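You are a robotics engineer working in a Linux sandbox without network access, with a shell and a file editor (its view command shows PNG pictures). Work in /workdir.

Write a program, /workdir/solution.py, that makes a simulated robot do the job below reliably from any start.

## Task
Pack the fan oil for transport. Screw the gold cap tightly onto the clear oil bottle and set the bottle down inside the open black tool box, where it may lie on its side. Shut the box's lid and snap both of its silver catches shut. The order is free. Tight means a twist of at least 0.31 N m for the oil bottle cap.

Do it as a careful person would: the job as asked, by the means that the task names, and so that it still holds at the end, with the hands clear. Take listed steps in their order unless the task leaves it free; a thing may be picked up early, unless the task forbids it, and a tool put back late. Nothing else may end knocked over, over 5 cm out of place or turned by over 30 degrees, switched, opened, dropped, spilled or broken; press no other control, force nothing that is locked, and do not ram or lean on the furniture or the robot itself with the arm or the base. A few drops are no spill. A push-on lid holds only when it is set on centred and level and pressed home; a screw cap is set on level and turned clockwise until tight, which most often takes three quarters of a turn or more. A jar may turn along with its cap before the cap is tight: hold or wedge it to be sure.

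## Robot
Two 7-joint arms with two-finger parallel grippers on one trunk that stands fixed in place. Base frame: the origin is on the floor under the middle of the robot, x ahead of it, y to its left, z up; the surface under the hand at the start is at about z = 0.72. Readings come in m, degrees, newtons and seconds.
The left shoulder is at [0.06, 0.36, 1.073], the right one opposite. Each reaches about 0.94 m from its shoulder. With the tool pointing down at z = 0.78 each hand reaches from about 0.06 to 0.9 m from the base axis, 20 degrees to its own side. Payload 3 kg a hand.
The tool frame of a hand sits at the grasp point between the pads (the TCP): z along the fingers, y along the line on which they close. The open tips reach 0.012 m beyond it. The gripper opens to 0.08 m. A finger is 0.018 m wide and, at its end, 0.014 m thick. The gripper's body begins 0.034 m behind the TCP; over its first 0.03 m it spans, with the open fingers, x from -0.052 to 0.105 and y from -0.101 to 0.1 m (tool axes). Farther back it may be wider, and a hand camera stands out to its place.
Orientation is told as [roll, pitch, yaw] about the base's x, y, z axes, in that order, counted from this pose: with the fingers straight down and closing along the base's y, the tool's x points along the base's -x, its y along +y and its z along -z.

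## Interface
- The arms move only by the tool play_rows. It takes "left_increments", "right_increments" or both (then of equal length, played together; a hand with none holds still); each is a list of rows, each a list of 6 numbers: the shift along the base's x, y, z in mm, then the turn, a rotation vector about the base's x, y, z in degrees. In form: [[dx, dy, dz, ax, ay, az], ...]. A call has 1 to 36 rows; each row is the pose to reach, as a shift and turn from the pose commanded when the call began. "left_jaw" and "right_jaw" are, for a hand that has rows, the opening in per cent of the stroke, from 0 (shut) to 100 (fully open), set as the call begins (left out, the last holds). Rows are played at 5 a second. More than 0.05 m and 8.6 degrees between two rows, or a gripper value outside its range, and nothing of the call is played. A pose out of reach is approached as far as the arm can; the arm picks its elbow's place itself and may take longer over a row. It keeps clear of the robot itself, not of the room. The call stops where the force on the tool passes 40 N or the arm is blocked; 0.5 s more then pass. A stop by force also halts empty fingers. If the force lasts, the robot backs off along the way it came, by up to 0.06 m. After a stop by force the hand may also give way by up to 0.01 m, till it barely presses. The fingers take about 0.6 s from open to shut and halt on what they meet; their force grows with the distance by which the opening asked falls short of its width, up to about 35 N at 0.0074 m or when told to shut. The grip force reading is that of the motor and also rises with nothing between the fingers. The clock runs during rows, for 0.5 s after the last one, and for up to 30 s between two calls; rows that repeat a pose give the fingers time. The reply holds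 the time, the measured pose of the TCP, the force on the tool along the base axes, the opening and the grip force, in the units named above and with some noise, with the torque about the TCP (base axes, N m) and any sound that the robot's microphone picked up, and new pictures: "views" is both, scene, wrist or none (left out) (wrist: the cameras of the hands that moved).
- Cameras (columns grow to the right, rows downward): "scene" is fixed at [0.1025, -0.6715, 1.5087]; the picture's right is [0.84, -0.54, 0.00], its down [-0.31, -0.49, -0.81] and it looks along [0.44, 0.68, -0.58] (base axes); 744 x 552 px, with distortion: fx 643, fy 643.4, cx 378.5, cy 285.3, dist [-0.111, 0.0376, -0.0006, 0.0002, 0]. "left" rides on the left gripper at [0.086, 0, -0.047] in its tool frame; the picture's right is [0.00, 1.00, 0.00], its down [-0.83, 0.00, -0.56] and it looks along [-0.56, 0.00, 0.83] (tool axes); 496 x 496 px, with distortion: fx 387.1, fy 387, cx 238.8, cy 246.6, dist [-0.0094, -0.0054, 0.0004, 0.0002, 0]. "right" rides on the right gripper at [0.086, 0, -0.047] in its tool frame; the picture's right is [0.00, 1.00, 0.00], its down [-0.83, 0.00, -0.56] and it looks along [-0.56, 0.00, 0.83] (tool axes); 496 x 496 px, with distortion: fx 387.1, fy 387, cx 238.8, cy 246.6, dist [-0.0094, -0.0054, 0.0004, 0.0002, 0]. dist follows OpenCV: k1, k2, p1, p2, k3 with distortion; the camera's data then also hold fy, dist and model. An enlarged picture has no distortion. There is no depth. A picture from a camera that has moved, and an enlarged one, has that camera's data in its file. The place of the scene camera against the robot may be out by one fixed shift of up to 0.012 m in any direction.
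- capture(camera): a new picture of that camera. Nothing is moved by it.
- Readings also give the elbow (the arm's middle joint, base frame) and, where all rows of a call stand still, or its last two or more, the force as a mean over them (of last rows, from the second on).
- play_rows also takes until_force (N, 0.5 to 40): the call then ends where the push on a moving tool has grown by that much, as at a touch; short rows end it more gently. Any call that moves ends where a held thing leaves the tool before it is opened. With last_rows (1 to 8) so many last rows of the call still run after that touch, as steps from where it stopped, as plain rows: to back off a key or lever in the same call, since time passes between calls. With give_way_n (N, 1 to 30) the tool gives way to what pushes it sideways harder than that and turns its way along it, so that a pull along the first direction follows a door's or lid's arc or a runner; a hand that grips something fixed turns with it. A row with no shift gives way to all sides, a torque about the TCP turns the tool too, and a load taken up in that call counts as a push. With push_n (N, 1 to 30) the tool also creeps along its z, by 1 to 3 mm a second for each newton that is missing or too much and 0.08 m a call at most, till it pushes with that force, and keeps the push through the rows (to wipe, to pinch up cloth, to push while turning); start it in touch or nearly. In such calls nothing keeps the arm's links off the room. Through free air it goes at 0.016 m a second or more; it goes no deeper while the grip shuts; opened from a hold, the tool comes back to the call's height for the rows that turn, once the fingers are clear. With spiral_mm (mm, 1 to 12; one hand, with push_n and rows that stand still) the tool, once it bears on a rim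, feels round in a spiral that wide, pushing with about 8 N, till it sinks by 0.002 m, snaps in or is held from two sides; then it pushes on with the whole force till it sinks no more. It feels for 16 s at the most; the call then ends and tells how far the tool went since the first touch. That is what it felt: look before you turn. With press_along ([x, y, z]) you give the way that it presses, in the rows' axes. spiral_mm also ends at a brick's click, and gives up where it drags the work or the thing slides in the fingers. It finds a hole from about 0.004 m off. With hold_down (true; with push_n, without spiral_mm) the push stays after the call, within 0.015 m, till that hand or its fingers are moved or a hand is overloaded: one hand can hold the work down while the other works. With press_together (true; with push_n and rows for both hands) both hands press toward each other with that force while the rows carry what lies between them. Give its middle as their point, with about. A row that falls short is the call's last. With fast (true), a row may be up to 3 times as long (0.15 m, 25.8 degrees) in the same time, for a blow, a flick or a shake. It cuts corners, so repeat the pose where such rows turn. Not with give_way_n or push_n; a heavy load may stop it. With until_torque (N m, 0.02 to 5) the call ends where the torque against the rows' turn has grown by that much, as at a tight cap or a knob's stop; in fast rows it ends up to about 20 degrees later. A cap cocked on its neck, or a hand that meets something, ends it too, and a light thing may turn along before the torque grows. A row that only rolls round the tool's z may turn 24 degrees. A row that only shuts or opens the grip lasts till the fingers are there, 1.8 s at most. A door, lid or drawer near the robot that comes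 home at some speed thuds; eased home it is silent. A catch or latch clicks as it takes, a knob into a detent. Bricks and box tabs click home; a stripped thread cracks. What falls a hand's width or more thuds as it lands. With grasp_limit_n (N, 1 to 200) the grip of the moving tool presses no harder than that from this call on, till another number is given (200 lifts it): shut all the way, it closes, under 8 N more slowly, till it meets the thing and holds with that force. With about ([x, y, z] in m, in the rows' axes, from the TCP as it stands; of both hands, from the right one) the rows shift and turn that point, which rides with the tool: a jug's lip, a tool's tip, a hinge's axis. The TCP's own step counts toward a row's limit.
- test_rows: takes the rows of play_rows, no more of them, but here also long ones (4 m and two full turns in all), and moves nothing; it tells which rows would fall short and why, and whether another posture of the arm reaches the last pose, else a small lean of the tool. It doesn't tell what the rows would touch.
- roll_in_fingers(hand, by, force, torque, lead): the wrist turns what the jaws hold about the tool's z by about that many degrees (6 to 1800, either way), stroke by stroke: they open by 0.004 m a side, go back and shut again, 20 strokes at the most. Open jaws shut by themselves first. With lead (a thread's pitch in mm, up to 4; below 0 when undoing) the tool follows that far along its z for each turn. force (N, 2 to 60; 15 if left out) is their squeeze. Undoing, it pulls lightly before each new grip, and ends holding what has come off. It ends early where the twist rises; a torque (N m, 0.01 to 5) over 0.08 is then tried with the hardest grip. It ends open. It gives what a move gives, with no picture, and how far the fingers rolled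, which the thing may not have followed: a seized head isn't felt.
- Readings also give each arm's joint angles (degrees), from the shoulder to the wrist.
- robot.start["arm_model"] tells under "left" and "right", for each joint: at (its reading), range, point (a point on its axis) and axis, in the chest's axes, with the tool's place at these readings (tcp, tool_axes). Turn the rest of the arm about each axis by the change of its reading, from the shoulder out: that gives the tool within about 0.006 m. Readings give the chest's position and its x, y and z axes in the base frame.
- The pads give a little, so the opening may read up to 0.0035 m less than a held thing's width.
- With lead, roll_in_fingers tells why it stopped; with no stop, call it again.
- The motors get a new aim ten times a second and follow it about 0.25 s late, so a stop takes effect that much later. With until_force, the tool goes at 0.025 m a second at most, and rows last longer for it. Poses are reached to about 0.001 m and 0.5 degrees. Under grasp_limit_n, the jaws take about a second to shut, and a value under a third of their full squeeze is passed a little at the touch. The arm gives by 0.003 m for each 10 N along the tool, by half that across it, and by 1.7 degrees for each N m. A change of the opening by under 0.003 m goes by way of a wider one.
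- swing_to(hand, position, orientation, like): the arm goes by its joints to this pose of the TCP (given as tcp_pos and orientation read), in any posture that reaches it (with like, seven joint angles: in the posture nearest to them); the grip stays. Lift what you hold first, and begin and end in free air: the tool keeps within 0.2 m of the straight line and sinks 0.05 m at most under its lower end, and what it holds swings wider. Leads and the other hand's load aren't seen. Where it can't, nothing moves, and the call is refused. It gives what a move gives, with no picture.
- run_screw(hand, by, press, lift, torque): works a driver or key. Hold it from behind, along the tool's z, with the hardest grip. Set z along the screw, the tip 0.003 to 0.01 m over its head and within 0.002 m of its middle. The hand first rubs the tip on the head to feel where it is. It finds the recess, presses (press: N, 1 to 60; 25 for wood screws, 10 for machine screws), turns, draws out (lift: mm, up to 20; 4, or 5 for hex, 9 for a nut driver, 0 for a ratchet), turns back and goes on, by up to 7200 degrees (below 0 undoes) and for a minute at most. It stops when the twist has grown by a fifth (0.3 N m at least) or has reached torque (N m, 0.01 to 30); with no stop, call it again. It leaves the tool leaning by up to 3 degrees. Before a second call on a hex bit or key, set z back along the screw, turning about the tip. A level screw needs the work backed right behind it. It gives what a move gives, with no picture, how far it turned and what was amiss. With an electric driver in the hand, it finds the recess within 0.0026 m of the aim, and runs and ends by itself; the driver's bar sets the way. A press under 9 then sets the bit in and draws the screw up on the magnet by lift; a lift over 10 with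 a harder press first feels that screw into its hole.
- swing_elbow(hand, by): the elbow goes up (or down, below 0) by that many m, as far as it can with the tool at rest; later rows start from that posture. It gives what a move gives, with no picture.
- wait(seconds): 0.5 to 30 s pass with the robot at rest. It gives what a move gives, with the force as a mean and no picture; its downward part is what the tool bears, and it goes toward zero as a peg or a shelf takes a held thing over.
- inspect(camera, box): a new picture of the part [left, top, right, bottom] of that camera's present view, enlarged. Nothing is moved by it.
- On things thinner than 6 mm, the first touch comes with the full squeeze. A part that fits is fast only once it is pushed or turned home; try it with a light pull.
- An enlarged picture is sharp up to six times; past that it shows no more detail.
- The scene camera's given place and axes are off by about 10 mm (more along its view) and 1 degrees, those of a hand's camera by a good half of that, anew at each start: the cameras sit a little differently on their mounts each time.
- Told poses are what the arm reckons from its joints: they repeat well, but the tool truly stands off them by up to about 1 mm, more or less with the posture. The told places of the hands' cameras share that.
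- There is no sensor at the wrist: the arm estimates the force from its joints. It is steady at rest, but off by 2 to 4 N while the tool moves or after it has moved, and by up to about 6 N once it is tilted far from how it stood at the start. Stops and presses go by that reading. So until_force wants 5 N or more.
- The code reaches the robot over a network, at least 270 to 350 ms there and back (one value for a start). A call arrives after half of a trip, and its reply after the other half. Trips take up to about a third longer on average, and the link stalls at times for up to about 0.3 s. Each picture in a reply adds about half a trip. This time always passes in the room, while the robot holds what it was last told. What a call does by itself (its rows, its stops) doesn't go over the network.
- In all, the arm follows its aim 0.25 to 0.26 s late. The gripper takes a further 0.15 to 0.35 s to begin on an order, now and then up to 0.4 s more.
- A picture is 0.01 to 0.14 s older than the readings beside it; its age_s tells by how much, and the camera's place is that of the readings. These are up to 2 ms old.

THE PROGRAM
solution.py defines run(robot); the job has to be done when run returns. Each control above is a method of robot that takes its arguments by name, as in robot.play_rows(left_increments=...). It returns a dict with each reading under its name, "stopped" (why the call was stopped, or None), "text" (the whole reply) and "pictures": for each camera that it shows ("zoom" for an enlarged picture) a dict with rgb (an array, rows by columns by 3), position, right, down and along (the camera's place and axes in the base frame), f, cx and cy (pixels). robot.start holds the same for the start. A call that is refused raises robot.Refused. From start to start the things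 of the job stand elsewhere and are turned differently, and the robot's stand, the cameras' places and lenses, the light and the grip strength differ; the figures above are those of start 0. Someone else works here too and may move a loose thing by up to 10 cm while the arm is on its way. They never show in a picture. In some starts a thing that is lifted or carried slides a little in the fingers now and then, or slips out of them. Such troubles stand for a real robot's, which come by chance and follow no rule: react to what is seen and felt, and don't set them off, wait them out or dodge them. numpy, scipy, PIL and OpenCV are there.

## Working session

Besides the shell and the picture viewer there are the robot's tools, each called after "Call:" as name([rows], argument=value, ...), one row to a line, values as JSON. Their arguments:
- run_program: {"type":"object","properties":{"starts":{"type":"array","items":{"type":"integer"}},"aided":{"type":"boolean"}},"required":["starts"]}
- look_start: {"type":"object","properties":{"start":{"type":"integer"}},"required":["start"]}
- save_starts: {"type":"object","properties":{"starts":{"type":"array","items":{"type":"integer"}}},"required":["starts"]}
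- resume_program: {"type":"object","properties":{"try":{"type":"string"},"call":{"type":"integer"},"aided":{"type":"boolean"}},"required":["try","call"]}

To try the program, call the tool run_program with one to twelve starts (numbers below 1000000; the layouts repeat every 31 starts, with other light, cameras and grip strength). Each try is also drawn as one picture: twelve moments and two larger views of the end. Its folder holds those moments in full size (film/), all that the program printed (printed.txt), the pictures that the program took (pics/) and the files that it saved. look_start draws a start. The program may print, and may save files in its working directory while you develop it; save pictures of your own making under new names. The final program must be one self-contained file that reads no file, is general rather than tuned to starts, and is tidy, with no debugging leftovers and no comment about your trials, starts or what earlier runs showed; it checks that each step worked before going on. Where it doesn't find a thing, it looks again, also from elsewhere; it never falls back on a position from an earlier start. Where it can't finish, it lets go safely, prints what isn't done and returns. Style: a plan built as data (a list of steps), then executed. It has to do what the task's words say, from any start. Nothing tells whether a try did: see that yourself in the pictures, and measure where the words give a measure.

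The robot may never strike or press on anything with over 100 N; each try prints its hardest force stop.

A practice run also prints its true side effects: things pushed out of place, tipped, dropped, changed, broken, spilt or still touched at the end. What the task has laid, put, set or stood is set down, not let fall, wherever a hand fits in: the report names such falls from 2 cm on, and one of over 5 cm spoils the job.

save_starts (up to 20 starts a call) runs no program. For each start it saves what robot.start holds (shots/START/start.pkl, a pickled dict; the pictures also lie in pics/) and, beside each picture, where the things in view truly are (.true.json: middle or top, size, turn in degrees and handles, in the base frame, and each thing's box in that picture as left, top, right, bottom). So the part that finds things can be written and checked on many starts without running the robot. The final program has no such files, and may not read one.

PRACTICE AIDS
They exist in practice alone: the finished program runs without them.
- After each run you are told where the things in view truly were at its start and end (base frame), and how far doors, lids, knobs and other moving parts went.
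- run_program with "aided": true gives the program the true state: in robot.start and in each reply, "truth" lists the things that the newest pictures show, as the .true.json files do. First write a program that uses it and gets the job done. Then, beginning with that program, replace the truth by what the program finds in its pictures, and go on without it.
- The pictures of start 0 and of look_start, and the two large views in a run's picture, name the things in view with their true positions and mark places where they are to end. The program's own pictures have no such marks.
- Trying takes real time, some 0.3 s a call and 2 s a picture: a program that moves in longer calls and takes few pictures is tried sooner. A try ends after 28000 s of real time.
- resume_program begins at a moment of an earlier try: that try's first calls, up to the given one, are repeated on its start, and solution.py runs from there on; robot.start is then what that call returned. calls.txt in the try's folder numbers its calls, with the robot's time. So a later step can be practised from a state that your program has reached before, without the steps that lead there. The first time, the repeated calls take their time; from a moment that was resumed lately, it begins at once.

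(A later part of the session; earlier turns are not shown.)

```bash
cd /workdir && cat src/e_ways.py src/f_job.py
```

```text
# ---------------------------------------------------------------- ways of the tool

YAWS = range(-180, 180, 15)
CAP_GRIP = 0.0055           # of the TCP over the cap's middle
CAP_OPENING = 0.048


def bottle_block(bottle, height=BOTTLE_HEIGHT):
    r = 0.012
    side = (BOTTLE_RADIUS - r) * 0.85
    return Block(bottle, (-side, -side, r), (side, side, height - r), r)


def cap_block(cap):
    return Block(cap, (0, 0, 0), (0, 0, 0), CAP_RADIUS + 0.002)


def strokes(place, size, rise=0.0):
    """Clockwise turns of the upright tool at a place, which it comes down to and leaves by rise."""
    return [Option([Pose(place + height * UP, pointing_down(yaw - part * size))
                    for height, part in ((rise, 0), (0, 0), (0, 0.5), (0, 1), (rise, 1))], 60 / size)
            for yaw in YAWS]


def level_grip(place, yaw):
    """The level tool that points toward yaw with its camera underneath."""
    return Pose(place, pointing_down(yaw, -90))


def lid_grip(place, inward, tilt, side):
    """The tool in the lid's frame with open fingers over and under its edge; a tilt dips the tips."""
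    ahead = heading(inward)
    R = turn(np.cross(UP, ahead), tilt) @ np.c_[np.cross(side * UP, ahead), side * UP, ahead]
    depth = 0.021 - min(0.06 * np.sin(np.radians(tilt)), 0.005)
    return Pose(np.array([*place, 0]) + R @ [0, side * (JAW_STROKE / 2 - 0.009), depth - TIP], R)


def lid_ways(box, angles):
    """Ways that take the lid's edge between open fingers through these angles and draw out."""
    front, end = -2 * BOX_HALF_WIDTH - 0.001, BOX_HALF_LENGTH
    edges = [((x, front), 90) for x in (-0.175, -0.04, 0.04, 0.175)]
    edges += [((sign * (end - 0.004), front + 0.004), 90 + 45 * sign) for sign in (-1, 1)]
    edges += [((sign * end, y), 90 + 90 * sign) for sign in (-1, 1) for y in (-0.19, -0.15, -0.11)]
    frames = [replace(box, lid=angle).lid_frame for angle in angles]
    options = []
    for (place, inward), swing, first, last, side in itertools.product(
            edges, (-30, -15, 0, 15, 30), (-16, 0, 14), (0, 14), (-1, 1)):
        way = [frame @ lid_grip(place, inward + swing, tilt, side)
               for frame, tilt in zip(frames, np.linspace(first, last, len(frames)))]
        outside = [pose.shifted(-0.06 * pose.R[:, 2]) for pose in (way[0], way[-1])]
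        options.append(Option([outside[0], *way, outside[1]], abs(swing) / 150 + abs(first) / 100))
    return options


def catch_ways(frame, depth):
    """Ways that sweep a catch's lip up to the box with the side of the shut fingers."""
    sweep = [(0.063, 0.06), (0.061, -0.01), (0.05, -0.012), (0.045, 0.006), (0.04, 0.018), (0.034, 0.028),
             (0.028, 0.036), (0.022, 0.042), (depth, 0.045), (0.045, 0.06)]
    options = []
    for lean, rock, roll, twist, aside in itertools.product(
            (0, 8, 16, 25), (0, 18), (-60, -40, -20, 0, 20, 40, 60), (-14, 0, 14), (-0.012, 0, 0.012)):
        way = []
        for out, up in sweep:
            R = turn([0, 1, 0], roll) @ pointing_down(twist - 90, rock * ramp(out, 0.02, 0.06) - lean)
            way.append(frame @ Pose(np.array([aside, out, up]) + R @ [FINGER_HALF_WIDTH, 0, -0.003], R))
        awkward = abs(lean - 8) / 40 + rock / 60 + abs(roll) / 120 + abs(twist) / 40 + abs(aside) / 0.04
        options.append(Option(way, awkward))
    return options


# ---------------------------------------------------------------- what is known

SURVEY = ((0.50, 0.23, -65, 0), (0.56, 0.0, 0, 28), (0.50, -0.20, 60, 0), (0.37, 0.0, 0, 0))
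UNSEEN = Block(ORIGIN, (0.25, -2, 0), (2, 2, 1.08))     # all that may stand on the table
CAMERA_PLACE, CAMERA_AXIS = np.array([0.086, 0, -0.047]), np.array([-0.56, 0, 0.83])


class Job:
    """The two hands and what they have found out."""

    def __init__(self, robot):
        self.hands = self.left, self.right = [Hand(robot, name) for name in HANDS]
        self.views = []             # of the last survey
        self.on_table = []          # places where things were seen to stand
        self.box = None
        self.bottle = None          # its foot, while it is out of the hands and its place is known
        self.cap = None             # its middle, likewise

    def other(self, hand):
        return self.right if hand is self.left else self.left

    def room(self, hand, ground=SMALL_THINGS, bottle=True):
        """What the hand's arm has to keep clear of."""
        other = self.other(hand)
        blocks = [*FIXTURES, ground, *other.arm.blocks(other.posture, other.parts)]
        blocks += self.box.blocks() if self.box else [UNSEEN]
        return blocks + [bottle_block(self.bottle)] if bottle and self.bottle else blocks

    def park(self, *hands):
        for hand in hands:
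            if np.abs(hand.posture - hand.home).max() > 3:
                hand.travel(hand.home, self.room(hand))

    def approach(self, hand, move):
        """Takes the hand to the beginning of a move, and gives the move's way."""
        require(move, f"the {hand.name} hand can't get there")
        hand.travel(move.first, self.room(hand))
        return move.way

    def look_at(self, hand, point, distance, sides=(-60, 60)):
        """Views of a point from as many of these sides as the hand can reach."""
        views = []
        for side in sides:
            options = []
            for yaw, lean in itertools.product((-40, -20, 0, 20, 40), (0, 15)):
                R = pointing_down(side + yaw, lean)
                eye = point - distance * R @ CAMERA_AXIS
                if not behind(self.box.lid_blocks()[:1], eye, point):
                    options.append(Option([Pose(eye - R @ CAMERA_PLACE, R)], abs(yaw) / 100))
            move = hand.plan(options, self.room(hand))
            if move:
                self.approach(hand, move)
                views.append(hand.look())
        return views


# ---------------------------------------------------------------- steps

def survey(job):
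    """Looks over the table with both hand cameras."""
    job.park(*job.hands)
    job.views = []
    for hand in job.hands:
        views = [hand.look()]
        for x, y, yaw, lean in SURVEY:
            pose = Pose(np.array([x, hand.side * (0.22 + y) - 0.03, 1.24]), pointing_down(hand.side * yaw, lean))
            job.approach(hand, hand.plan([Option([pose])], job.room(hand)))
            views.append(hand.look())
        job.park(hand)
        if not hand.mount.any():
            hand.mount, count = calibrate(views)
            note("calibrated", hand.name, count, hand.mount)
        job.views += [view.remounted(hand.mount) for view in views]


def find_things(job):
    survey(job)
    box, share = find_box(job.views, LID_OPEN)
    require(share > 0.35, "the tool box isn't seen")
    place, score = find_bottle(job.views, box)
    require(score > 0.5, "the bottle isn't seen")
    middle, gold = find_gold(job.views, box, CAP_HEIGHT / 2)
    require(gold > 0.35, "the cap isn't seen")
    note("found", box, share, place, score, middle, gold)
    job.box, job.bottle, job.cap = box, along(above(place, 0), UP), along(middle, UP)
    job.on_table = [place[:2], middle[:2], *box.frame.to_base([[-0.1, 0, 0], [0.1, 0, 0]])[:, :2]]
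    floor = grid(((-0.19, 0.19), (-0.094, 0.094)), 0.004) + [0, 0, BOX_FLOOR]
    job.floor = floor, free_room(job.views, box, box.frame.to_base(floor + 0.004 * UP), 0.004)


def sight(job, hand, spot, middle, heights):
    """Takes a close look at a thing from two sides, and gives its middle.

    The camera's error turns with the tool, so the two sights together are free of it.
    """
    for _ in range(3):
        options = [Option([Pose(middle + height * UP, pointing_down(yaw + part * swing)) for part in (0, 1)],
                          60 / abs(swing) + 10 * height)
                   for yaw in YAWS for swing in (-130, -70, 70, 130) for height in heights]
        sights = []
        for pose in job.approach(hand, hand.plan(options, job.room(hand))):
            hand.go(pose)
            view = hand.look()
            middle = spot(view, job.box, middle)
            require(middle is not None, "it is no longer there")
            if np.linalg.norm((middle - pose.p)[:2]) > 0.012:
                break
            sights.append((middle, view.tool.R))
        else:
            (first, first_axes), (middle, axes) = sights
            error = np.linalg.solve((first_axes - axes)[:2, :2], (first - middle)[:2])
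            note("bias", error, middle - axes[:, :2] @ error)
            if np.linalg.norm(error) < 0.007:
                return middle - axes[:, :2] @ error
    raise Trouble("the sights don't agree")


def take(job, hand, move, opening, radius):
    """Goes down the first leg of a move's way and shuts the fingers on a thing of this radius."""
    hand.grip(opening)
    over, grip, *_ = job.approach(hand, move)
    hand.go(grip.shifted(0.025 * unit(over.p - grip.p)))
    if hand.play([grip], step=0.005, until_force=8):
        hand.settle(grip)
        hand.grip(0)
    note("take", hand.pose.p - grip.p, hand.width)
    if not hand.holds(radius):
        hand.grip(opening)
        hand.go(over)
        raise Trouble("the fingers missed")
    return hand.pose


def pick_cap(job):
    hand = job.left
    hand.grip(CAP_OPENING)
    middle = sight(job, hand, spot_cap, job.cap.p, (0.07, 0.11, 0.15))
    grips = [(Pose(middle + CAP_GRIP * UP, pointing_down(yaw, lean)), lean)
             for yaw in YAWS for lean in (-20, -10, 0, 12, 24, 34)]
    options = [Option([grip.shifted(0.06 * UP), grip], abs(lean) / 40) for grip, lean in grips]
    tool = take(job, hand, hand.plan(options, job.room(hand, TABLE), CAP_OPENING), CAP_OPENING, CAP_RADIUS)
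    held = along(tool.from_base(middle) * [1, 0, 1], UP @ tool.R)
    hand.load, job.cap = [cap_block(held)], None
    fit_held_cap(hand.look(), held)
    hand.go(tool.shifted(0.07 * UP))
    require(hand.holds(CAP_RADIUS), "the cap slipped out")


def set_cap_on(job):
    hand = job.left
    ring = sight(job, hand, spot_ring, above(job.bottle.p, RING_HEIGHT), (0.07,))
    job.bottle = along(above(ring, 0), UP)
    require(hand.holds(CAP_RADIUS), "the cap slipped out")
    held = hand.load[0].frame
    lean = np.degrees(np.arctan2(held.R[0, 2], -held.R[2, 2]))
    seats = [Pose(above(ring, THREAD_HEIGHT + CAP_HEIGHT / 2) - R @ held.p, R)
             for R in (pointing_down(yaw, lean) for yaw in YAWS)]
    options = [Option([seat.shifted(0.045 * UP), seat]) for seat in seats]
    over, seat = job.approach(hand, hand.plan(options, job.room(hand, bottle=False), CAP_OPENING))
    fit_held_cap(hand.look(), held)
    for aside in (np.zeros(3), *revolved(((0.001, 0),), 6), *revolved(((0.002, 0),), 10)):
        hand.play([hand.pose._replace(p=np.r_[hand.pose.p[:2], seat.p[2] + 0.023])])
        hand.settle(seat.shifted(aside + 0.023 * UP))
        hand.play([hand.pose.shifted(-0.031 * UP)], step=0.003, until_force=6)
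        note("seat", aside, hand.pose.p - seat.p, hand.reply["left_ft_force"])
        if hand.pose.p[2] - seat.p[2] < 0.008:
            break
    require(abs(hand.pose.p[2] - seat.p[2]) < 0.005, "the cap didn't go over the neck")
    hand.grip(CAP_OPENING)
    hand.go(hand.pose.shifted(0.05 * UP))


def screw_cap_down(job):
    hand, turned = job.left, 0
    while turned < 270:
        middle = sight(job, hand, spot_cap, job.bottle.p + CAP_ON_BOTTLE * UP, (0.07,))
        job.bottle = along(above(middle, 0), UP)
        options = [option for size in (280, 140, 95, 60) for option in strokes(middle + 0.008 * UP, size, 0.04)]
        move = hand.plan(options, job.room(hand, bottle=False), CAP_OPENING)
        take(job, hand, move, CAP_OPENING, CAP_RADIUS)
        half = turn_between(move.way[1].R, move.way[2].R)[2]
        for _ in range(2):
            hand.play([hand.pose._replace(R=turn(UP, half) @ hand.pose.R)], push_n=8)
            note("stroke", half, hand.pose.p - move.way[1].p, hand.reply["left_ft_force"], hand.reply["left_ft_torque"])
        hand.play([hand.pose.shifted(0.0025 * UP)])
        hand.look()
        hand.grip(CAP_OPENING)
        hand.look()
        hand.go(hand.pose.shifted(0.05 * UP))
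        turned -= 2 * half


def bottle_grips(middle):
    return [Option([Pose(middle + (CAP_GRIP + rise) * UP, pointing_down(yaw)) for rise in (0.05, 0)])
            for yaw in YAWS]


def pick_bottle(job, hand):
    job.park(job.other(hand))
    middle = sight(job, hand, spot_cap, job.bottle.p + CAP_ON_BOTTLE * UP, (0.07,))
    job.bottle = along(above(middle, 0), UP)
    move = hand.plan(bottle_grips(middle), job.room(hand, bottle=False), CAP_OPENING)
    tool = take(job, hand, move, CAP_OPENING, CAP_RADIUS)
    hand.load, job.bottle = [bottle_block(along([0, 0, CAP_ON_BOTTLE + CAP_GRIP], -UP))], None
    hand.look()
    hand.go(tool.shifted(0.06 * UP))
    hand.look()
    require(hand.holds(CAP_RADIUS), "the bottle slipped out")


def set_bottle_down(job, hand, spots, rise):
    """Stands the held bottle on the best of these (place, cost) spots, coming from rise over it."""
    foot = hand.load[0].frame.p
    options = [Option([Pose(spot - R @ foot + height * UP, R) for height in (rise, 0)], cost)
               for spot, cost in spots for R in map(pointing_down, YAWS)]
    over, down = job.approach(hand, hand.plan(options, job.room(hand), CAP_OPENING))
    hand.look()
    require(hand.holds(CAP_RADIUS), "the bottle slipped out")
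    hand.go(down.shifted(0.03 * UP))
    hand.play([down.shifted(-0.008 * UP)], step=0.004, until_force=6)
    note("down", hand.pose.p - down.p, hand.reply["stopped"])
    require(hand.holds(CAP_RADIUS), "the bottle slipped out")
    job.bottle = along(down.to_base(foot), UP)
    hand.grip(CAP_OPENING)
    hand.go(down.shifted(0.1 * UP))
    hand.look()


def bring_bottle_near(job):
    """Where the right hand can't well reach the bottle, the left one stands it nearer."""
    shoulder = job.right.arm.points[0]
    if np.linalg.norm((job.bottle.p - shoulder)[:2]) < 0.77:
        return
    places = grid(TABLE_AREA, 0.01) + above((0, 0), 0)
    free = free_room(job.views, job.box, places + 0.005 * UP, 0.01)
    known = cv2.convexHull(np.array(job.on_table, np.float32))
    spots = []
    for place, room in zip(places[::2, ::2].reshape(-1, 3), free[::2, ::2].ravel()):
        reach = np.linalg.norm((place - shoulder)[:2])
        if room > 0.035 and reach < 0.765 and cv2.pointPolygonTest(known, place[:2].tolist(), True) > -0.01:
            gap = clearance(job.box.blocks(), place + np.outer([0.1, 0.2, 0.3], UP), 0)
            spots.append((place, ramp(gap, 0.16, 0.03) + ramp(room, 0.08, 0) + ramp(reach, 0.68, 0.8)))
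    require(spots, "there is no free place for the bottle between the hands")
    pick_bottle(job, job.left)
    set_bottle_down(job, job.left, sorted(spots, key=itemgetter(1))[:8], 0.06)


def plan_tightening(job):
    """Moves for the left hand to hold the hanging bottle and for the right one to turn its cap."""
    left, right, plans = job.left, job.right, []
    here = right.pose.p
    places = [above(place, height) for place in grid(around(here, 0.14), 0.07).reshape(-1, 3) for height in (0.18, 0.26)]
    fixed = [*FIXTURES, SMALL_THINGS, *job.box.blocks()]
    for place in sorted(places, key=lambda place: np.linalg.norm(place - here)):
        hold = left.plan([Option([level_grip(place - back * heading(yaw), yaw) for back in (0.11, 0)])
                          for yaw in YAWS], fixed, JAW_STROKE)
        twist = hold and right.plan(strokes(place + 0.078 * UP, 110),
                                    fixed + left.arm.blocks(hold.last, GRIPPER), CAP_OPENING)
        if twist:
            plans.append((hold.cost + twist.cost + 3 * np.linalg.norm(place - here), hold, twist))
        if len(plans) > 5:
            break
    require(plans, "there is no room for both hands at the bottle")
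    note("tighten plans", [plan[0] for plan in plans])
    return min(plans, key=itemgetter(0))[1:]


def tighten_cap(job):
    left, right = job.hands
    hold, twist = plan_tightening(job)
    start, *_ = job.approach(right, twist)
    left.grip(JAW_STROKE)
    back, grip = job.approach(left, hold)
    left.look()
    right.look()
    require(right.holds(CAP_RADIUS), "the bottle slipped out")
    left.go(grip)
    left.grip(0)
    require(left.holds(BOTTLE_RADIUS), "the left hand missed the bottle")
    for angle in range(0, 111, 6):
        pose = Pose(start.p, turn(UP, -angle) @ start.R)
        right.play([pose] * 4)
        note("twist", angle, right.reply["right_ft_torque"][2], right.reply["left_ft_torque"][2], right.reply["right_grasp_force"], right.width, truth(right.robot.capture(camera="right")))
    right.play([Pose(start.p, turn(UP, 2) @ right.pose.R)] * 4)
    left.grip(JAW_STROKE)
    note("rest", left.reply["right_ft_torque"][2], left.reply["left_ft_torque"][2])
    left.go(back)
    left.look()
    job.park(left)


def stow_bottle(job):
    floor, free = job.floor
    peaks = (free > 0.028) & (free == ndimage.maximum_filter(free, 7))
    spots = [(job.box.frame.to_base(spot), (0.045 - room) / 0.03) for spot, room in zip(floor[peaks], free[peaks])]
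    require(spots, "there is no free place in the box")
    set_bottle_down(job, job.right, sorted(spots, key=itemgetter(1))[:20], BOX_HEIGHT + 0.03)
    note("stowed", job.box.frame.from_base(job.bottle.p))
    job.bottle = None


def find_box_again(job, lid):
    job.park(job.left)
    views = job.look_at(job.right, job.box.frame.to_base([0, 0, 0.19]), 0.42)
    box, share = find_box(views, lid)
    note("box", box, share, box_cover(views, box), box_cover(views, replace(box, lid=LID_OPEN - lid)))
    require(share > 0.3, "the tool box isn't seen as it should be")
    job.box = box


def best_hand(job, options, opening, moving):
    """The hand that does one of the options best once the other is parked, and its move."""
    plans = []
    for hand in job.hands:
        other = job.other(hand)
        room = [*FIXTURES, SMALL_THINGS, *other.arm.blocks(other.home, other.parts)]
        move = hand.plan(options, room, opening, moving=moving)
        if move:
            plans.append((move.cost, hand, move))
    require(plans, "neither hand can get there")
    note("hands", [(plan[1].name, plan[0]) for plan in plans])
    _, hand, move = min(plans, key=itemgetter(0))
    job.park(job.other(hand))
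    hand.grip(opening)
    return hand, job.approach(hand, move)


def shut_lid(job):
    find_box_again(job, LID_OPEN)
    angles = np.linspace(LID_OPEN, 10, 12)
    moving = [replace(job.box, lid=angle).blocks() for angle in (angles[0], *angles, angles[-1])]
    hand, way = best_hand(job, lid_ways(job.box, angles), JAW_STROKE, moving)
    hand.look()
    hand.go(way[1], step=0.012)
    hand.go(*way[2:-1], step=0.02, angle=5)
    hand.look()
    hand.go(way[-1], step=0.006)
    note("lid", hand.reply.get("heard"))
    job.box = replace(job.box, lid=0)
    find_box_again(job, 0)


def snap_catch(job, place):
    for depth in (0.014, 0.01, 0.006):
        options = catch_ways(job.box.catch_frame(place), depth)
        solid = [job.box.body_block(), *job.box.lid_blocks()]
        hand, way = best_hand(job, options, 0, [solid] * len(options[0].way))
        hand.look()
        hand.go(way[1])
        hand.play(way[2:], step=0.005)
        heard = hand.reply.get("heard")
        note("catch", heard, hand.reply["stopped"])
        hand.look()
        if "click" in str(heard):
            return
    raise Trouble("the catch didn't click")


def clear_hands(job):
    find_box_again(job, 0)
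    job.park(*job.hands)


# ---------------------------------------------------------------- the plan

class Step(NamedTuple):
    name: str
    action: Callable


PLAN = [
    Step("find the things", find_things),
    Step("pick up the cap", pick_cap),
    Step("set the cap on the bottle", set_cap_on),
    Step("screw the cap down", screw_cap_down),
    Step("bring the bottle near the right hand", bring_bottle_near),
    Step("pick up the bottle", lambda job: pick_bottle(job, job.right)),
    Step("tighten the cap", tighten_cap),
    Step("stand the bottle in the box", stow_bottle),
    Step("shut the lid", shut_lid),
    Step("snap the first catch", partial(snap_catch, place=CATCH_PLACES[0])),
    Step("snap the second catch", partial(snap_catch, place=CATCH_PLACES[1])),
    Step("take the hands clear", clear_hands),
]


def run(robot):
    job = Job(robot)
    for step in PLAN:
        note("STEP", step.name)
        step.action(job)
```

```bash
cd /workdir && cat src/b_vision.py
```

```text
# ---------------------------------------------------------------- pictures

def tool_pose(reply, hand):
    tilt = Rotation.from_euler("xyz", reply[f"{hand}_orientation"], degrees=True).as_matrix()
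    return Pose(np.array(reply[f"{hand}_tcp_pos"], float), tilt @ FINGERS_DOWN)


def ramp(value, zero, one):
    return np.clip((value - zero) / (one - zero), 0, 1)


class View:
    """A hand camera's picture. The mount (shift and turn) corrects the camera's told place."""

    def __init__(self, picture, tool, width, mount):
        self.picture, self.tool, self.width = picture, tool, width
        self.rgb = picture["rgb"]
        self.told = Pose(np.array(picture["position"], float),
                         np.array([picture["right"], picture["down"], picture["along"]]).T)
        self.camera = self.mounted(mount)
        self.focal = np.array([picture["f"], picture.get("fy", picture["f"])])
        self.centre = np.array([picture["cx"], picture["cy"]])
        self.dist = np.array(picture.get("dist", np.zeros(5)), float)

    def mounted(self, mount):
        return Pose(self.told.to_base(mount[:3]),
                    self.told.R @ Rotation.from_rotvec(mount[3:]).as_matrix())

    def remounted(self, mount):
        return View(self.picture, self.tool, self.width, mount)

    def project(self, points):
        local = self.camera.from_base(points)
        xy = local[..., :2] / np.maximum(local[..., 2:], 0.01)
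        r2 = np.minimum((xy ** 2).sum(-1, keepdims=True), 1.0)
        return self.centre + self.focal * xy * (1 + self.dist[0] * r2 + self.dist[1] * r2 ** 2)

    def rays(self, pixels):
        """Directions, in the camera's axes, in which these pixels look."""
        xy = (np.asarray(pixels, float).reshape(-1, 1, 2) - self.centre) / self.focal
        xy = cv2.undistortPoints(xy, np.eye(3), self.dist).reshape(-1, 2)
        return unit(np.c_[xy, np.ones(len(xy))])

    def silhouette(self, *hulls, shrink=1):
        mask = np.zeros([size // shrink for size in self.rgb.shape[:2]], np.uint8)
        for points in hulls:
            corners = cv2.convexHull(self.project(points).astype(np.float32))
            cv2.fillConvexPoly(mask, ((corners + 0.5) // shrink).astype(np.int32), 1)
        return mask

    @staticmethod
    def sample(image, pixels):
        return ndimage.map_coordinates(image, [pixels[..., 1], pixels[..., 0]], order=1)

    def sees(self, pixels):
        return self.sample(self.unhidden, pixels) > 0.99

    @cached_property
    def unhidden(self):
        """One where the hand's own fingers don't hide the room."""
        half = self.width / 2
        finger = np.array([[x, half + y, z] for x in (-0.011, 0.011) for y, z in (
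            (-0.002, 0.014), (0.017, 0.014), (-0.002, -0.034), (0.034, -0.034), (0.03, -0.015))])
        hidden = self.silhouette(*(self.tool.to_base(finger * [1, side, 1]) for side in (-1, 1)))
        return (hidden == 0).astype(np.float32)

    @cached_property
    def tones(self):
        """Brightness, red over blue and red over green, as logarithms, less those of the table."""
        red, green, blue = cv2.split(np.log(cv2.GaussianBlur(self.rgb.astype(np.float32), (0, 0), 0.7) + 8))
        tones = np.stack([(red + green) / 2, red - blue, red - green])
        seen = tones[:, ::4, ::4][:, self.unhidden[::4, ::4] > 0]
        warmth = seen[1] + seen[2]
        wood = seen[:, np.abs(warmth - np.percentile(warmth, 85)) < 0.06]
        return tones - np.median(wood, axis=1)[:, None, None]

    @cached_property
    def dark(self):
        return -2 * np.exp(self.tones[0] / 2)

    @cached_property
    def black(self):
        return ramp(self.tones[0], -0.1, -0.6) * ramp(self.tones[1], -0.14, -0.3)

    @cached_property
    def black_gain(self):
        return cv2.resize((self.black - 0.35) * self.unhidden, None, fx=0.25, fy=0.25,
                          interpolation=cv2.INTER_AREA)

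    @cached_property
    def gold(self):
        return ramp(self.tones[1], 0.1, 0.5)

    @cached_property
    def warm(self):
        return self.tones[1]

    @cached_property
    def blue(self):
        return self.tones[0] + self.tones[2] / 2 - self.tones[1]


def calibrate(views):
    """The mount that makes features matched between the views of one hand's camera agree."""
    sift = cv2.SIFT_create(2500, contrastThreshold=0.012, edgeThreshold=12, enable_precise_upscale=True)
    features = []
    for view in views:
        grey = (255 * (cv2.cvtColor(view.rgb, cv2.COLOR_RGB2GRAY) / 255) ** 0.7).astype(np.uint8)
        mask = cv2.erode(view.unhidden.astype(np.uint8), np.ones((61, 61), np.uint8))
        points, codes = sift.detectAndCompute(grey, mask)
        if len(points) > 10:
            features.append((view, view.rays([point.pt for point in points]),
                             np.sqrt(codes / codes.sum(1, keepdims=True))))

    def miss(mount, view_a, rays_a, view_b, rays_b):
        a, b = view_a.mounted(mount), view_b.mounted(mount)
        base, rays_a, rays_b = unit(b.p - a.p), rays_a @ a.R.T, rays_b @ b.R.T
        across_a, across_b = np.cross(base, rays_a), np.cross(base, rays_b)
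        spread = np.sqrt((across_a ** 2).sum(-1) + (across_b ** 2).sum(-1))
        return np.einsum("...i,...i", across_a, rays_b) / spread * view_a.focal[0]

    mount, matches = np.zeros(6), []
    for (view_a, rays_a, codes_a), (view_b, rays_b, codes_b) in itertools.combinations(features, 2):
        if np.linalg.norm(view_a.told.p - view_b.told.p) < 0.04:
            continue
        unlike = np.sqrt(np.maximum(2 - 2 * codes_a @ codes_b.T, 0))
        unlike[np.abs(miss(mount, view_a, rays_a[:, None], view_b, rays_b[None])) > 16] = 2
        best, two = unlike.argmin(1), np.partition(unlike, 1, axis=1)
        good = ((two[:, 0] < np.minimum(0.75 * two[:, 1], 0.42))
                & (unlike.argmin(0)[best] == np.arange(len(best))))
        matches.append((view_a, rays_a[good], view_b, rays_b[best[good]]))

    def misses(m):
        return np.concatenate([miss(m, *match) for match in matches] + [m[:3] * 60, m[3:] * 30])

    for scale in (4, 1.2, 0.4):
        mount = least_squares(misses, mount, loss="cauchy", f_scale=scale, x_scale=0.01).x
    return mount, int((np.abs(misses(mount)) < 0.8).sum())


class Look(NamedTuple):
    """How a convex part shows in a view."""
    image: str                  # the view's image in which the part is bright
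    contrast: float             # the least fall of that image at an edge
    hidden_by: tuple = ()       # the other parts that may hide its outline


def outline_edges(view, hulls, index, look, reach):
    """Where the look's image falls most steeply across the outline of one convex hull.

    Gives the outline's points as weights on the hull's points, their outward normals, the edges
    found near them, and the number of points that were looked at.
    """
    corners = view.project(hulls[index])
    order = cv2.convexHull(corners.astype(np.float32), returnPoints=False).ravel()
    sides = corners[np.roll(order, -1)] - corners[order]
    lengths = np.linalg.norm(sides, axis=1)
    ends = np.cumsum(lengths)
    along = np.linspace(0, ends[-1], int(np.clip(ends[-1] / 4, 24, 240)), endpoint=False)
    side = np.searchsorted(ends, along, side="right")
    rest = (ends[side] - along) / lengths[side]
    weights = np.zeros((len(along), len(corners)))
    weights[np.arange(len(along)), order[side]] = rest
    weights[np.arange(len(along)), np.roll(order, -1)[side]] = 1 - rest
    points = weights @ hulls[index]
    pixels, normals = view.project(points), unit(sides[side][:, ::-1] * [1, -1])
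    offsets = np.arange(-reach - 1, reach + 1.1, 0.25)
    lines = pixels[:, None] + offsets[:, None] * normals[:, None]
    looked = view.sees(lines).all(1) & (view.camera.from_base(points)[:, 2] > 0.04)
    for other in look.hidden_by:
        looked &= view.sample(view.silhouette(hulls[other]).astype(np.float32), lines).max(1) == 0
    profile = view.sample(getattr(view, look.image), lines)
    fall = profile[:, :-8] - profile[:, 8:]
    steepest = np.argmax(fall * (1 - 0.3 * (offsets[4:-4] / reach) ** 2), axis=1)
    found = looked & (fall[np.arange(len(fall)), steepest] > look.contrast)
    edges = pixels + offsets[4:-4][steepest, None] * normals
    return weights[found], normals[found], edges[found], int(looked.sum())


def fit_outline(views, shape, values, scales, looks, reaches):
    """Adjusts values until the hulls that shape(values) gives lie on edges in the views.

    There is one look for each hull. Also gives the share of the outline that lies on edges.
    """
    values, scales, share = np.array(values, float), np.array(scales, float), 0.0
    for reach in reaches:
        hulls, found, looked = shape(values), [], 0
        for view, (index, look) in itertools.product(views, enumerate(looks)):
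            *edges, count = outline_edges(view, hulls, index, look, reach)
            found.append((view, index, *edges))
            looked += count
        if sum(len(item[2]) for item in found) < 12:
            return values, 0.0

        def misses(change):
            moved = shape(values + change * scales)
            return np.concatenate([((view.project(weights @ moved[index]) - edges) * normals).sum(1)
                                   for view, index, weights, normals, edges in found])

        fit = least_squares(lambda change: np.r_[misses(change), 0.05 * change], np.zeros(len(values)),
                            loss="cauchy", f_scale=max(reach / 5, 0.6), diff_step=None, max_nfev=25)
        share = float((np.abs(misses(fit.x)) < 1.5).sum() / looked)
        values = values + fit.x * scales
    return values, share


def mean_over(views, measure, least=2):
    """The mean of measure(view), which gives values and where they count, over the views."""
    total, count = 0.0, 0.0
    for view in views:
        value, counts = measure(view)
        total, count = total + value * counts, count + counts
    return total / np.maximum(count, min(least, len(views)))


def behind(blocks, eye, points):
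    """Which points the blocks hide from the eye."""
    hidden = np.zeros(np.shape(points)[:-1], bool)
    for block in blocks:
        start = block.frame.from_base(eye)
        way = block.frame.from_base(points) - start + 1e-9
        cuts = np.stack([(np.array(block.low) - block.radius - start) / way,
                         (np.array(block.high) + block.radius - start) / way])
        enter, leave = cuts.min(0).max(-1), cuts.max(0).min(-1)
        hidden |= (enter < leave) & (enter > 0) & (enter < 1)
    return hidden


def behind_box(eye, points, box):
    """Which points the box hides from the eye; those inside it show through its opening."""
    body, lid = box.body_block(), box.lid_blocks()[0]
    rise = eye - points
    at_rim = points + rise * (TABLE_Z + BOX_HEIGHT - 0.006 - points[..., 2:]) / rise[..., 2:]
    through_opening = (body.distance(points) < 0) & (body.distance(at_rim) < -0.005)
    return behind([lid], eye, points) | behind([body], eye, points) & ~through_opening


# ---------------------------------------------------------------- finding things

def fit_box(views, box, reaches=(14, 8, 8, 4, 3)):
    """The box as its dark outline shows it, starting from a guess, and how well that fits."""
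    values, share = fit_outline(views, lambda v: ToolBox(*v, box.lid).hulls(), [box.x, box.y, box.yaw],
                                [0.002, 0.002, 0.5], [Look("dark", 0.15, (1,)), Look("dark", 0.15, (0,))],
                                reaches)
    return ToolBox(*map(float, values), box.lid), share


def box_cover(views, box):
    """How much black the box's upper part covers in the views, less what else it covers."""
    upper_half = box.body_block()._replace(low=(-BOX_HALF_LENGTH, -BOX_HALF_WIDTH, BOX_HEIGHT / 2))
    hulls = [upper_half.corners(), box.lid_blocks()[0].corners()]
    return sum(float((view.black_gain * view.silhouette(*hulls, shrink=4)).sum()) for view in views)


def find_box(views, lid):
    """Slides and turns the box's shape from the blackest place until it covers the most black."""
    points = grid(TABLE_AREA, 0.01) + above((0, 0), BOX_HEIGHT / 2)

    def black(view):
        pixels = view.project(points)
        return view.sample(view.black, pixels), view.sees(pixels)

    place, _ = best_of(points, cv2.blur(mean_over(views, black, least=len(views)), (21, 21)))

    def climbed(values, steps):
        best = (box_cover(views, ToolBox(*values, lid)), values)
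        for step in steps:
            last = None
            while last is not best:
                last = best
                for move in np.vstack([np.eye(3), -np.eye(3)]) * [step, step, 300 * step]:
                    moved = tuple(best[1] + move)
                    best = max(best, (box_cover(views, ToolBox(*moved, lid)), moved), key=itemgetter(0))
        return best

    rough = sorted(climbed((place[0], place[1], yaw), (0.04,)) for yaw in range(0, 360, 45))
    _, values = max(climbed(values, (0.02, 0.008)) for _, values in rough[-3:])
    return fit_box(views, ToolBox(*values, lid))


def find_bottle(views, box, area=TABLE_AREA):
    """The place where all the views show an upright column paler than both its sides."""
    places = grid(area, 0.005)

    def column(view):
        pale = cv2.GaussianBlur(-view.warm, (0, 0), 1.0)
        sideways = unit(np.cross(places - view.camera.p, UP))
        values, counts = 0.0, 0.0
        for height in (0.03, 0.05, 0.065, 0.08, 0.095):
            middle = places + above((0, 0), height)
            pixels = [view.project(middle + sideways * d) for d in (-0.027, -0.013, 0.013, 0.027)]
            left, in_left, in_right, right = (view.sample(pale, p) for p in pixels)
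            counts_here = view.sees(pixels[0]) & view.sees(pixels[3]) & ~behind_box(view.camera.p, middle, box)
            step = np.minimum(in_left, in_right) - np.maximum(left, right)
            values, counts = values + ramp(step, 0, 0.1) * counts_here, counts + counts_here
        return values / np.maximum(counts, 1), counts / 5

    score = mean_over(views, column, least=3)
    return best_of(places, score * (box.body_block().distance(places + above((0, 0), 0.05)) > 0.015))


def find_gold(views, box, height, area=TABLE_AREA):
    """The place where all the views show a gold spot of the cap's size at this height."""
    points = grid(area, 0.004) + above((0, 0), height)

    def spot(view):
        gold = cv2.GaussianBlur(view.gold, (0, 0), 1.0)
        ring = revolved(((1, 0),), 8) @ view.camera.R.T
        inside = np.mean([view.sample(gold, view.project(points + 0.007 * d)) for d in ring], axis=0)
        around = np.mean([view.sample(gold, view.project(points + 0.026 * d)) for d in ring], axis=0)
        return inside - 2 * around, view.sees(view.project(points)) & ~behind_box(view.camera.p, points, box)

    return best_of(points, mean_over(views, spot, least=3))


def free_room(views, box, points, step):
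    """For a grid on a surface, how far each point is from anything that looks unlike that surface."""
    def alike(view):
        pixels = view.project(points)
        seen = view.sees(pixels) & ~behind_box(view.camera.p, points, box)
        if seen.sum() < 100:
            return 0.0, np.zeros_like(seen)
        tones = np.stack([view.sample(cv2.blur(tone, (3, 3)), pixels) for tone in view.tones], -1)
        off = np.abs(tones - np.median(tones[seen], axis=0)) / [0.8, 0.25, 0.15]
        return ramp(off.max(-1), 1.4, 0.6), seen

    plain = mean_over(views, alike) > 0.6
    return ndimage.distance_transform_edt(np.pad(plain, 1))[1:-1, 1:-1] * step


CAP_POINTS = revolved(((CAP_RADIUS, -CAP_HEIGHT / 2), (CAP_RADIUS, CAP_HEIGHT / 2 - 0.001),
                       (CAP_RADIUS - 0.001, CAP_HEIGHT / 2)))
BODY_POINTS = revolved(BOTTLE_PROFILE)
RING_POINTS = revolved(((RING_RADIUS, RING_HEIGHT - 0.001), (RING_RADIUS, RING_HEIGHT + 0.001)))
CAP_LOOK, RING_LOOK, BODY_LOOK = Look("warm", 0.08), Look("warm", 0.04), Look("blue", 0.05)


def spot_cap(view, box, middle):
    """The middle of an upright cap near this point and at its height, or None."""
    middle, gold = find_gold([view], box, middle[2] - TABLE_Z, around(middle, 0.1))
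    place, share = fit_outline([view], lambda v: [CAP_POINTS + [*v, middle[2]]], middle[:2],
                               [0.001] * 2, [CAP_LOOK], (16, 8, 4, 3))
    note("spot cap", place, gold, share)
    return np.array([*place, middle[2]]) if gold > 0.3 and share > 0.4 else None


def spot_ring(view, box, middle):
    """The middle of the open bottle's ring near this point, or None."""
    foot, pale = find_bottle([view], box, around(middle, 0.06))
    place, share = fit_outline([view], lambda v: [BODY_POINTS + above(v, 0), RING_POINTS + above(v, 0)],
                               foot[:2], [0.001] * 2, [BODY_LOOK, RING_LOOK], (30, 16, 8, 4, 3))
    note("spot ring", foot, place, pale, share)
    return above(place, RING_HEIGHT) if pale > 0.4 and share > 0.35 else None


def fit_held_cap(view, cap):
    """The pose, in the tool's frame, of a cap that may have slid and tipped between the pads."""
    def moved(values):
        return Pose(cap.p + values[:3], turn([0, 1, 0], values[3]) @ cap.R)

    values, share = fit_outline([view], lambda v: [(view.tool @ moved(v)).to_base(CAP_POINTS)], np.zeros(4),
                                [0.001] * 3 + [1], [CAP_LOOK], (30, 16, 8, 4, 3))
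    note("held cap", values, share)
    return moved(values), share
```

```bash
cd /workdir && cat build.sh dev/wrap.py dev/out.sh dev/exp.sh dev/looks.py dev/load.py; ls dev runs | tr '\n' ' '; dev/out.sh 015_start0 "STEP bring" 200 | tail -60
```

```text
#!/bin/bash
# dev build: ./build.sh ; final build: ./build.sh final
cd /workdir
if [ "$1" = final ]; then cat src/[a-z]_*.py | grep -v '^ *note(' > solution.py; else cat src/[a-z]_*.py dev/wrap.py > solution.py; fi
python3 -c "import ast;ast.parse(open('solution.py').read())" && wc -l solution.py; python3 -m pyflakes solution.py 2>/dev/null


# ---- development recorder (not part of the final program)
import pickle as _pickle, sys as _sys, time as _time, traceback as _tb
np.set_printoptions(precision=4, suppress=True, linewidth=200)
_log, _state = [], {"step": "", "t": 0.0}


def _fmt(x):
    if isinstance(x, (float, np.floating)): return f"{x:.4g}"
    if isinstance(x, ToolBox): return f"Box({x.x:.4f},{x.y:.4f},{x.yaw:.1f},{x.lid})"
    if isinstance(x, (list, tuple)): return "[" + ",".join(map(_fmt, x)) + "]"
    return str(x)


def note(*a):
    if str(a[0]) == "STEP": _state["step"] = a[1]
    print(f"{_state['t']:6.1f}", *map(_fmt, a), file=_state["out"], flush=True)


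def truth(reply):
    return " ".join(f"{t['name'][-6:]}{t['centre']}y{t.get('yaw')}t{t.get('tilt')}" for t in reply.get("truth") or [] if t["name"].startswith("oil bottle")) + \
           " ".join(f" {t['name'][:1]}{t['name'][-3:]}={t['now']}" for t in reply.get("truth") or [] if "tool box" in t["name"] and "now" in t)


class _Recorder:
    def __init__(self, robot):
        self._robot, self.start, self.Refused, self.last, self.n = robot, robot.start, robot.Refused, None, 0

    def __getattr__(self, name):
        def call(**k):
            self.n += 1
            r = self.last = getattr(self._robot, name)(**k)
            _state["t"] = r.get("time", _state["t"])
            if r.get("stopped") or r.get("heard"): note("  !", self.n, str(r.get("stopped"))[11:75], r.get("heard") or "")
            if name == "swing_to":
                d = np.abs(np.array(r[k["hand"] + "_joint angles"]) - k["like"]).max()
                if d > 5: note("  ! posture off", self.n, d, np.round(k["like"]), r[k["hand"] + "_joint angles"])
            if "out of reach" in r.get("text", ""): note("  ! reach", self.n, k.get("hand", ""))
            return r
        return call


_look, _run = Hand.look, run


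def _logged_look(self):
    view = _look(self)
    picture = dict(view.picture, rgb=cv2.imencode(".png", view.rgb)[1])
    _log.append(dict(step=_state["step"], t=_state["t"], hand=self.name, picture=picture, tool=tuple(view.tool), width=view.width,
                     mount=self.mount.copy(), truth=self.robot.last.get("truth"), call=self.robot.n))
    note("  look", len(_log) - 1, "call", self.robot.n, self.name[0], view.tool.p, view.width, truth(self.robot.last))
    return view


Hand.look = _logged_look


def run(robot):
    _state["out"] = open("out.txt", "w")
    try:
        _run(_Recorder(robot))
    except Exception as e:
        _tb.print_exc(file=_state["out"]); print("FAILED in", _state["step"], repr(e))
    note("END cpu", _time.process_time())
    _pickle.dump(_log, open("looks.pkl", "wb"))
#!/bin/bash
# out.sh RUN_DIR [from-pattern]
grep -E "^ *[0-9]+\.[0-9] |Error|Trouble" /workdir/runs/$1/out.txt | grep -v -E "look [0-9] " | sed -E 's/ ?(tlid=105.0|[rl]tch=60.1)//g; s/ +/ /g' | awk -v p="${2:-.}" '$0~p{f=1} f' | cut -c1-${3:-190}
#!/bin/bash
# exp.sh FILE : dev build whose run() is taken from FILE
cd /workdir; cat src/[a-z]_*.py $1 dev/wrap.py > solution.py
from load import *; S=load('f'); from mont import mont
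np.set_printoptions(precision=4,suppress=True,linewidth=200)
def looks(run):
    out=[]
    for r in pickle.load(open(f'/workdir/runs/{run}/looks.pkl','rb')):
        v=S.View(dict(r['picture'],rgb=cv2.imdecode(r['picture']['rgb'],1)),S.Pose(*r['tool']),r['width'],r['mount'])
        v.step,v.hand,v.mount,v.call=r['step'],r['hand'],r['mount'],r['call']; v.T={}
        for t in r['truth'] or []: v.T.setdefault(t['name'],{}).update(t)
        out.append(v)
    return out
def crop(v,p,hulls=(),r=40,k=5,img=None):
    c=v.project(np.array(p)); M=np.array([[k,0,r*k-c[0]*k],[0,k,r*k-c[1]*k]])
    im=cv2.warpAffine(v.rgb[:,:,::-1] if img is None else img,M,(int(2*r*k),int(2*r*k)),flags=cv2.INTER_CUBIC)
    for hh in hulls:
        q=(v.project(hh)-c)*k+r*k
        cv2.polylines(im,[cv2.convexHull(q.astype(np.float32)).round().astype(int)],True,(0,255,0),1)
    return im
def draw(v,hulls=()):
    im=v.rgb[:,:,::-1].copy()
    for hh in hulls: cv2.polylines(im,[cv2.convexHull(v.project(hh).astype(np.float32)).round().astype(int)],True,(0,255,0),1)
    return im
import glob,sys,types,pickle,time
import numpy as np, cv2
def load(upto='z'):
    src=''.join(open(f).read() for f in sorted(glob.glob('/workdir/src/[a-z]_*.py')) if f.split('/')[-1][0]<=upto)
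    open('/tmp/_sol.py','w').write(src)
    sys.path.insert(0,'/tmp'); sys.modules.pop('_sol',None); sys.dont_write_bytecode=True
    import _sol; return _sol
dev: a.txt b.txt cal0.py common.py e1.py e2.py e3.py e4.py e5.py exp.sh kin0.py layouts.py load.py looks.py m1.png mont.py mounts.pkl ortho0.py out.sh t_catch.py t_plan.py t_vis.py tab.py v1.py v2.py v3.py vis0.py wrap.py xlib.py  runs: 003_start0 004_start0 005_start21 006_start21 007_start21 008_start21 009_start12 009_start19 009_start2 009_start22 009_start24 009_start25 009_start27 009_start5 010_start0 010_start24 011_start0 012_start0 013_start0 014_start0 015_start0 015_start24  233.7 STEP bring the bottle near the right hand
 240.2 look 20 call 164 l [0.5675 0.3725 0.9147] 0.0479 bottle[0.568, 0.372, 0.786]y-169.0t0 le cap[0.568, 0.372, 0.845]y-146.0t0 
 240.2 spot cap [0.5689 0.373 ] 1 1
 245.2 look 21 call 166 l [0.5678 0.3724 0.9151] 0.0479 bottle[0.568, 0.372, 0.786]y-169.0t0 le cap[0.568, 0.372, 0.845]y-146.0t0 
 245.2 spot cap [0.5681 0.3728] 1 0.971
 245.2 bias [ 0.0004 -0.0002] [0.5685 0.3727 0.845 ]
 257.1 take [-0. -0.0004 -0. ] 0.0241
 257.1 look 22 call 176 l [0.5685 0.3723 0.8505] 0.0241 bottle[0.569, 0.372, 0.787]y-169.0t0 le cap[0.569, 0.372, 0.845]y-146.0t0 
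 258.9 look 23 call 178 l [0.5681 0.3722 0.9108] 0.0241 bottle[0.568, 0.372, 0.847]y-169.0t0 le cap[0.568, 0.372, 0.905]y-146.0t0 
 263.5 look 24 call 181 l [0.5794 0.1698 0.9099] 0.0241 bottle[0.58, 0.169, 0.847]y177.0t0 le cap[0.58, 0.169, 0.905]y-160.0t0 
 268.0 ! 183 row 10 (left hand): the force on the tool changed by as much as 
 268.0 down [0.0003 0.0001 0. ] stopped in row 10 (left hand): the force on the tool changed by as much as was asked; the commanded pose now lies on the row's line, as far along as the tool got
 271.3 look 25 call 186 l [0.579 0.1699 0.9504] 0.0479 bottle[0.581, 0.169, 0.786]y176.0t0 le cap[0.581, 0.169, 0.845]y-161.0t0 
 271.3 STEP pick up the bottle
 288.8 look 26 call 195 r [0.5806 0.1707 0.9151] 0.0801 bottle[0.581, 0.169, 0.786]y176.0t0 le cap[0.581, 0.169, 0.845]y-161.0t0 
 288.8 spot cap [0.5795 0.1692] 0.9725 1
 293.9 look 27 call 197 r [0.5797 0.17 0.9155] 0.0801 bottle[0.581, 0.169, 0.786]y176.0t0 le cap[0.581, 0.169, 0.845]y-161.0t0 
 293.9 spot cap [0.5802 0.1689] 1 0.9683
 293.9 bias [0.0002 0.0004] [0.5799 0.1692 0.845 ]
 305.5 take [ 0.0002 -0. -0.0001] 0.0241
 305.5 look 28 call 206 r [0.5801 0.1692 0.8504] 0.0241 bottle[0.581, 0.169, 0.786]y176.0t0 le cap[0.581, 0.169, 0.845]y-161.0t0 
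 307.3 look 29 call 208 r [0.5798 0.1689 0.9106] 0.0241 bottle[0.58, 0.169, 0.847]y176.0t0 le cap[0.58, 0.169, 0.905]y-161.0t0 
 307.3 STEP tighten the cap
 307.3 tighten plans [0.7788,0.9279,0.9638,0.9637,1.539,1.531]
 raise Trouble(otherwise)
<run_path>.Trouble: the left arm has no clear way
 314.7 END cpu 36.07
```

View /workdir/start0/pics/000_scene.png

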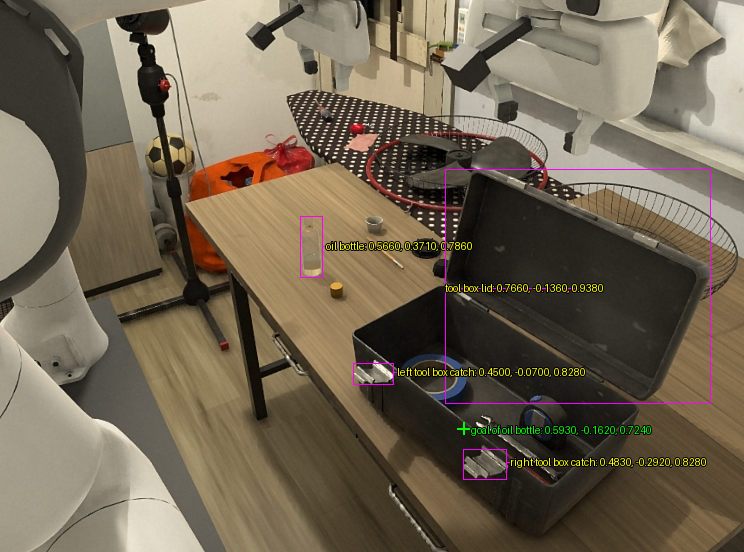

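```bash
cd /workdir && ls runs/015_start24 runs/015_start24/film; tail -20 runs/015_start0/calls.txt | cut -c1-260; cat runs/015_start24/printed.txt | head -20; cat dev/layouts.py | head -30
```

```text
runs/015_start24:
calls.txt
film
film.png
looks.pkl
out.txt
pics
printed.txt
solution.py

runs/015_start24/film:
00_0s.png
01_23s.png
02_39s.png
03_72s.png
04_94s.png
05_122s.png
06_148s.png
07_184s.png
08_217s.png
09_271s.png
10_339s.png
11_402s.png
191 283.8 s swing_to
192 286.2 s swing_to
193 287.8 s swing_to
194 288.8 s play_rows
195 289.1 s capture
196 293.9 s play_rows
197 294.2 s capture
198 296.2 s play_rows
199 297.8 s swing_to
200 299.0 s play_rows
201 301.0 s play_rows
202 301.9 s play_rows
203 302.9 s play_rows
204 303.9 s play_rows
205 305.5 s play_rows
206 305.8 s capture
207 307.3 s play_rows
208 307.6 s capture
209 312.9 s swing_to
210 314.7 s play_rows
import json,glob,numpy as np,pickle
L={}
for s in range(31):
    T={}
    for f in glob.glob(f'/workdir/shots/{s}/pics/*.true.json')+glob.glob(f'/workdir/shots/{s+31}/pics/*.true.json'):
        t=json.load(open(f)); t=t.get('things',t) if isinstance(t,dict) else t
        for x in t: T.setdefault(x['name'],{}).update(x)
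    L[s]=T
if __name__=='__main__':
    print(L[0].keys())
    for s,T in L.items():
        b=T.get('tool box',{}); c=b.get('top',b.get('centre'))
        if c is None: print(s,list(T)); continue
        yaw=np.radians(b['yaw']); out=np.array([np.sin(yaw),-np.cos(yaw)]); al=np.array([np.cos(yaw),np.sin(yaw)])
        d=[min(np.linalg.norm(c[:2]+out*0.17+al*a-np.array([.06,y])) for y in(.36,-.36)) for a in(-.112,.112)]
        print(s,c[:2],b['yaw'],np.round(d,2),T.get('oil bottle',{}).get('centre',[0,0])[:2],T.get('oil bottle cap',{}).get('centre',[0,0])[:2])
```

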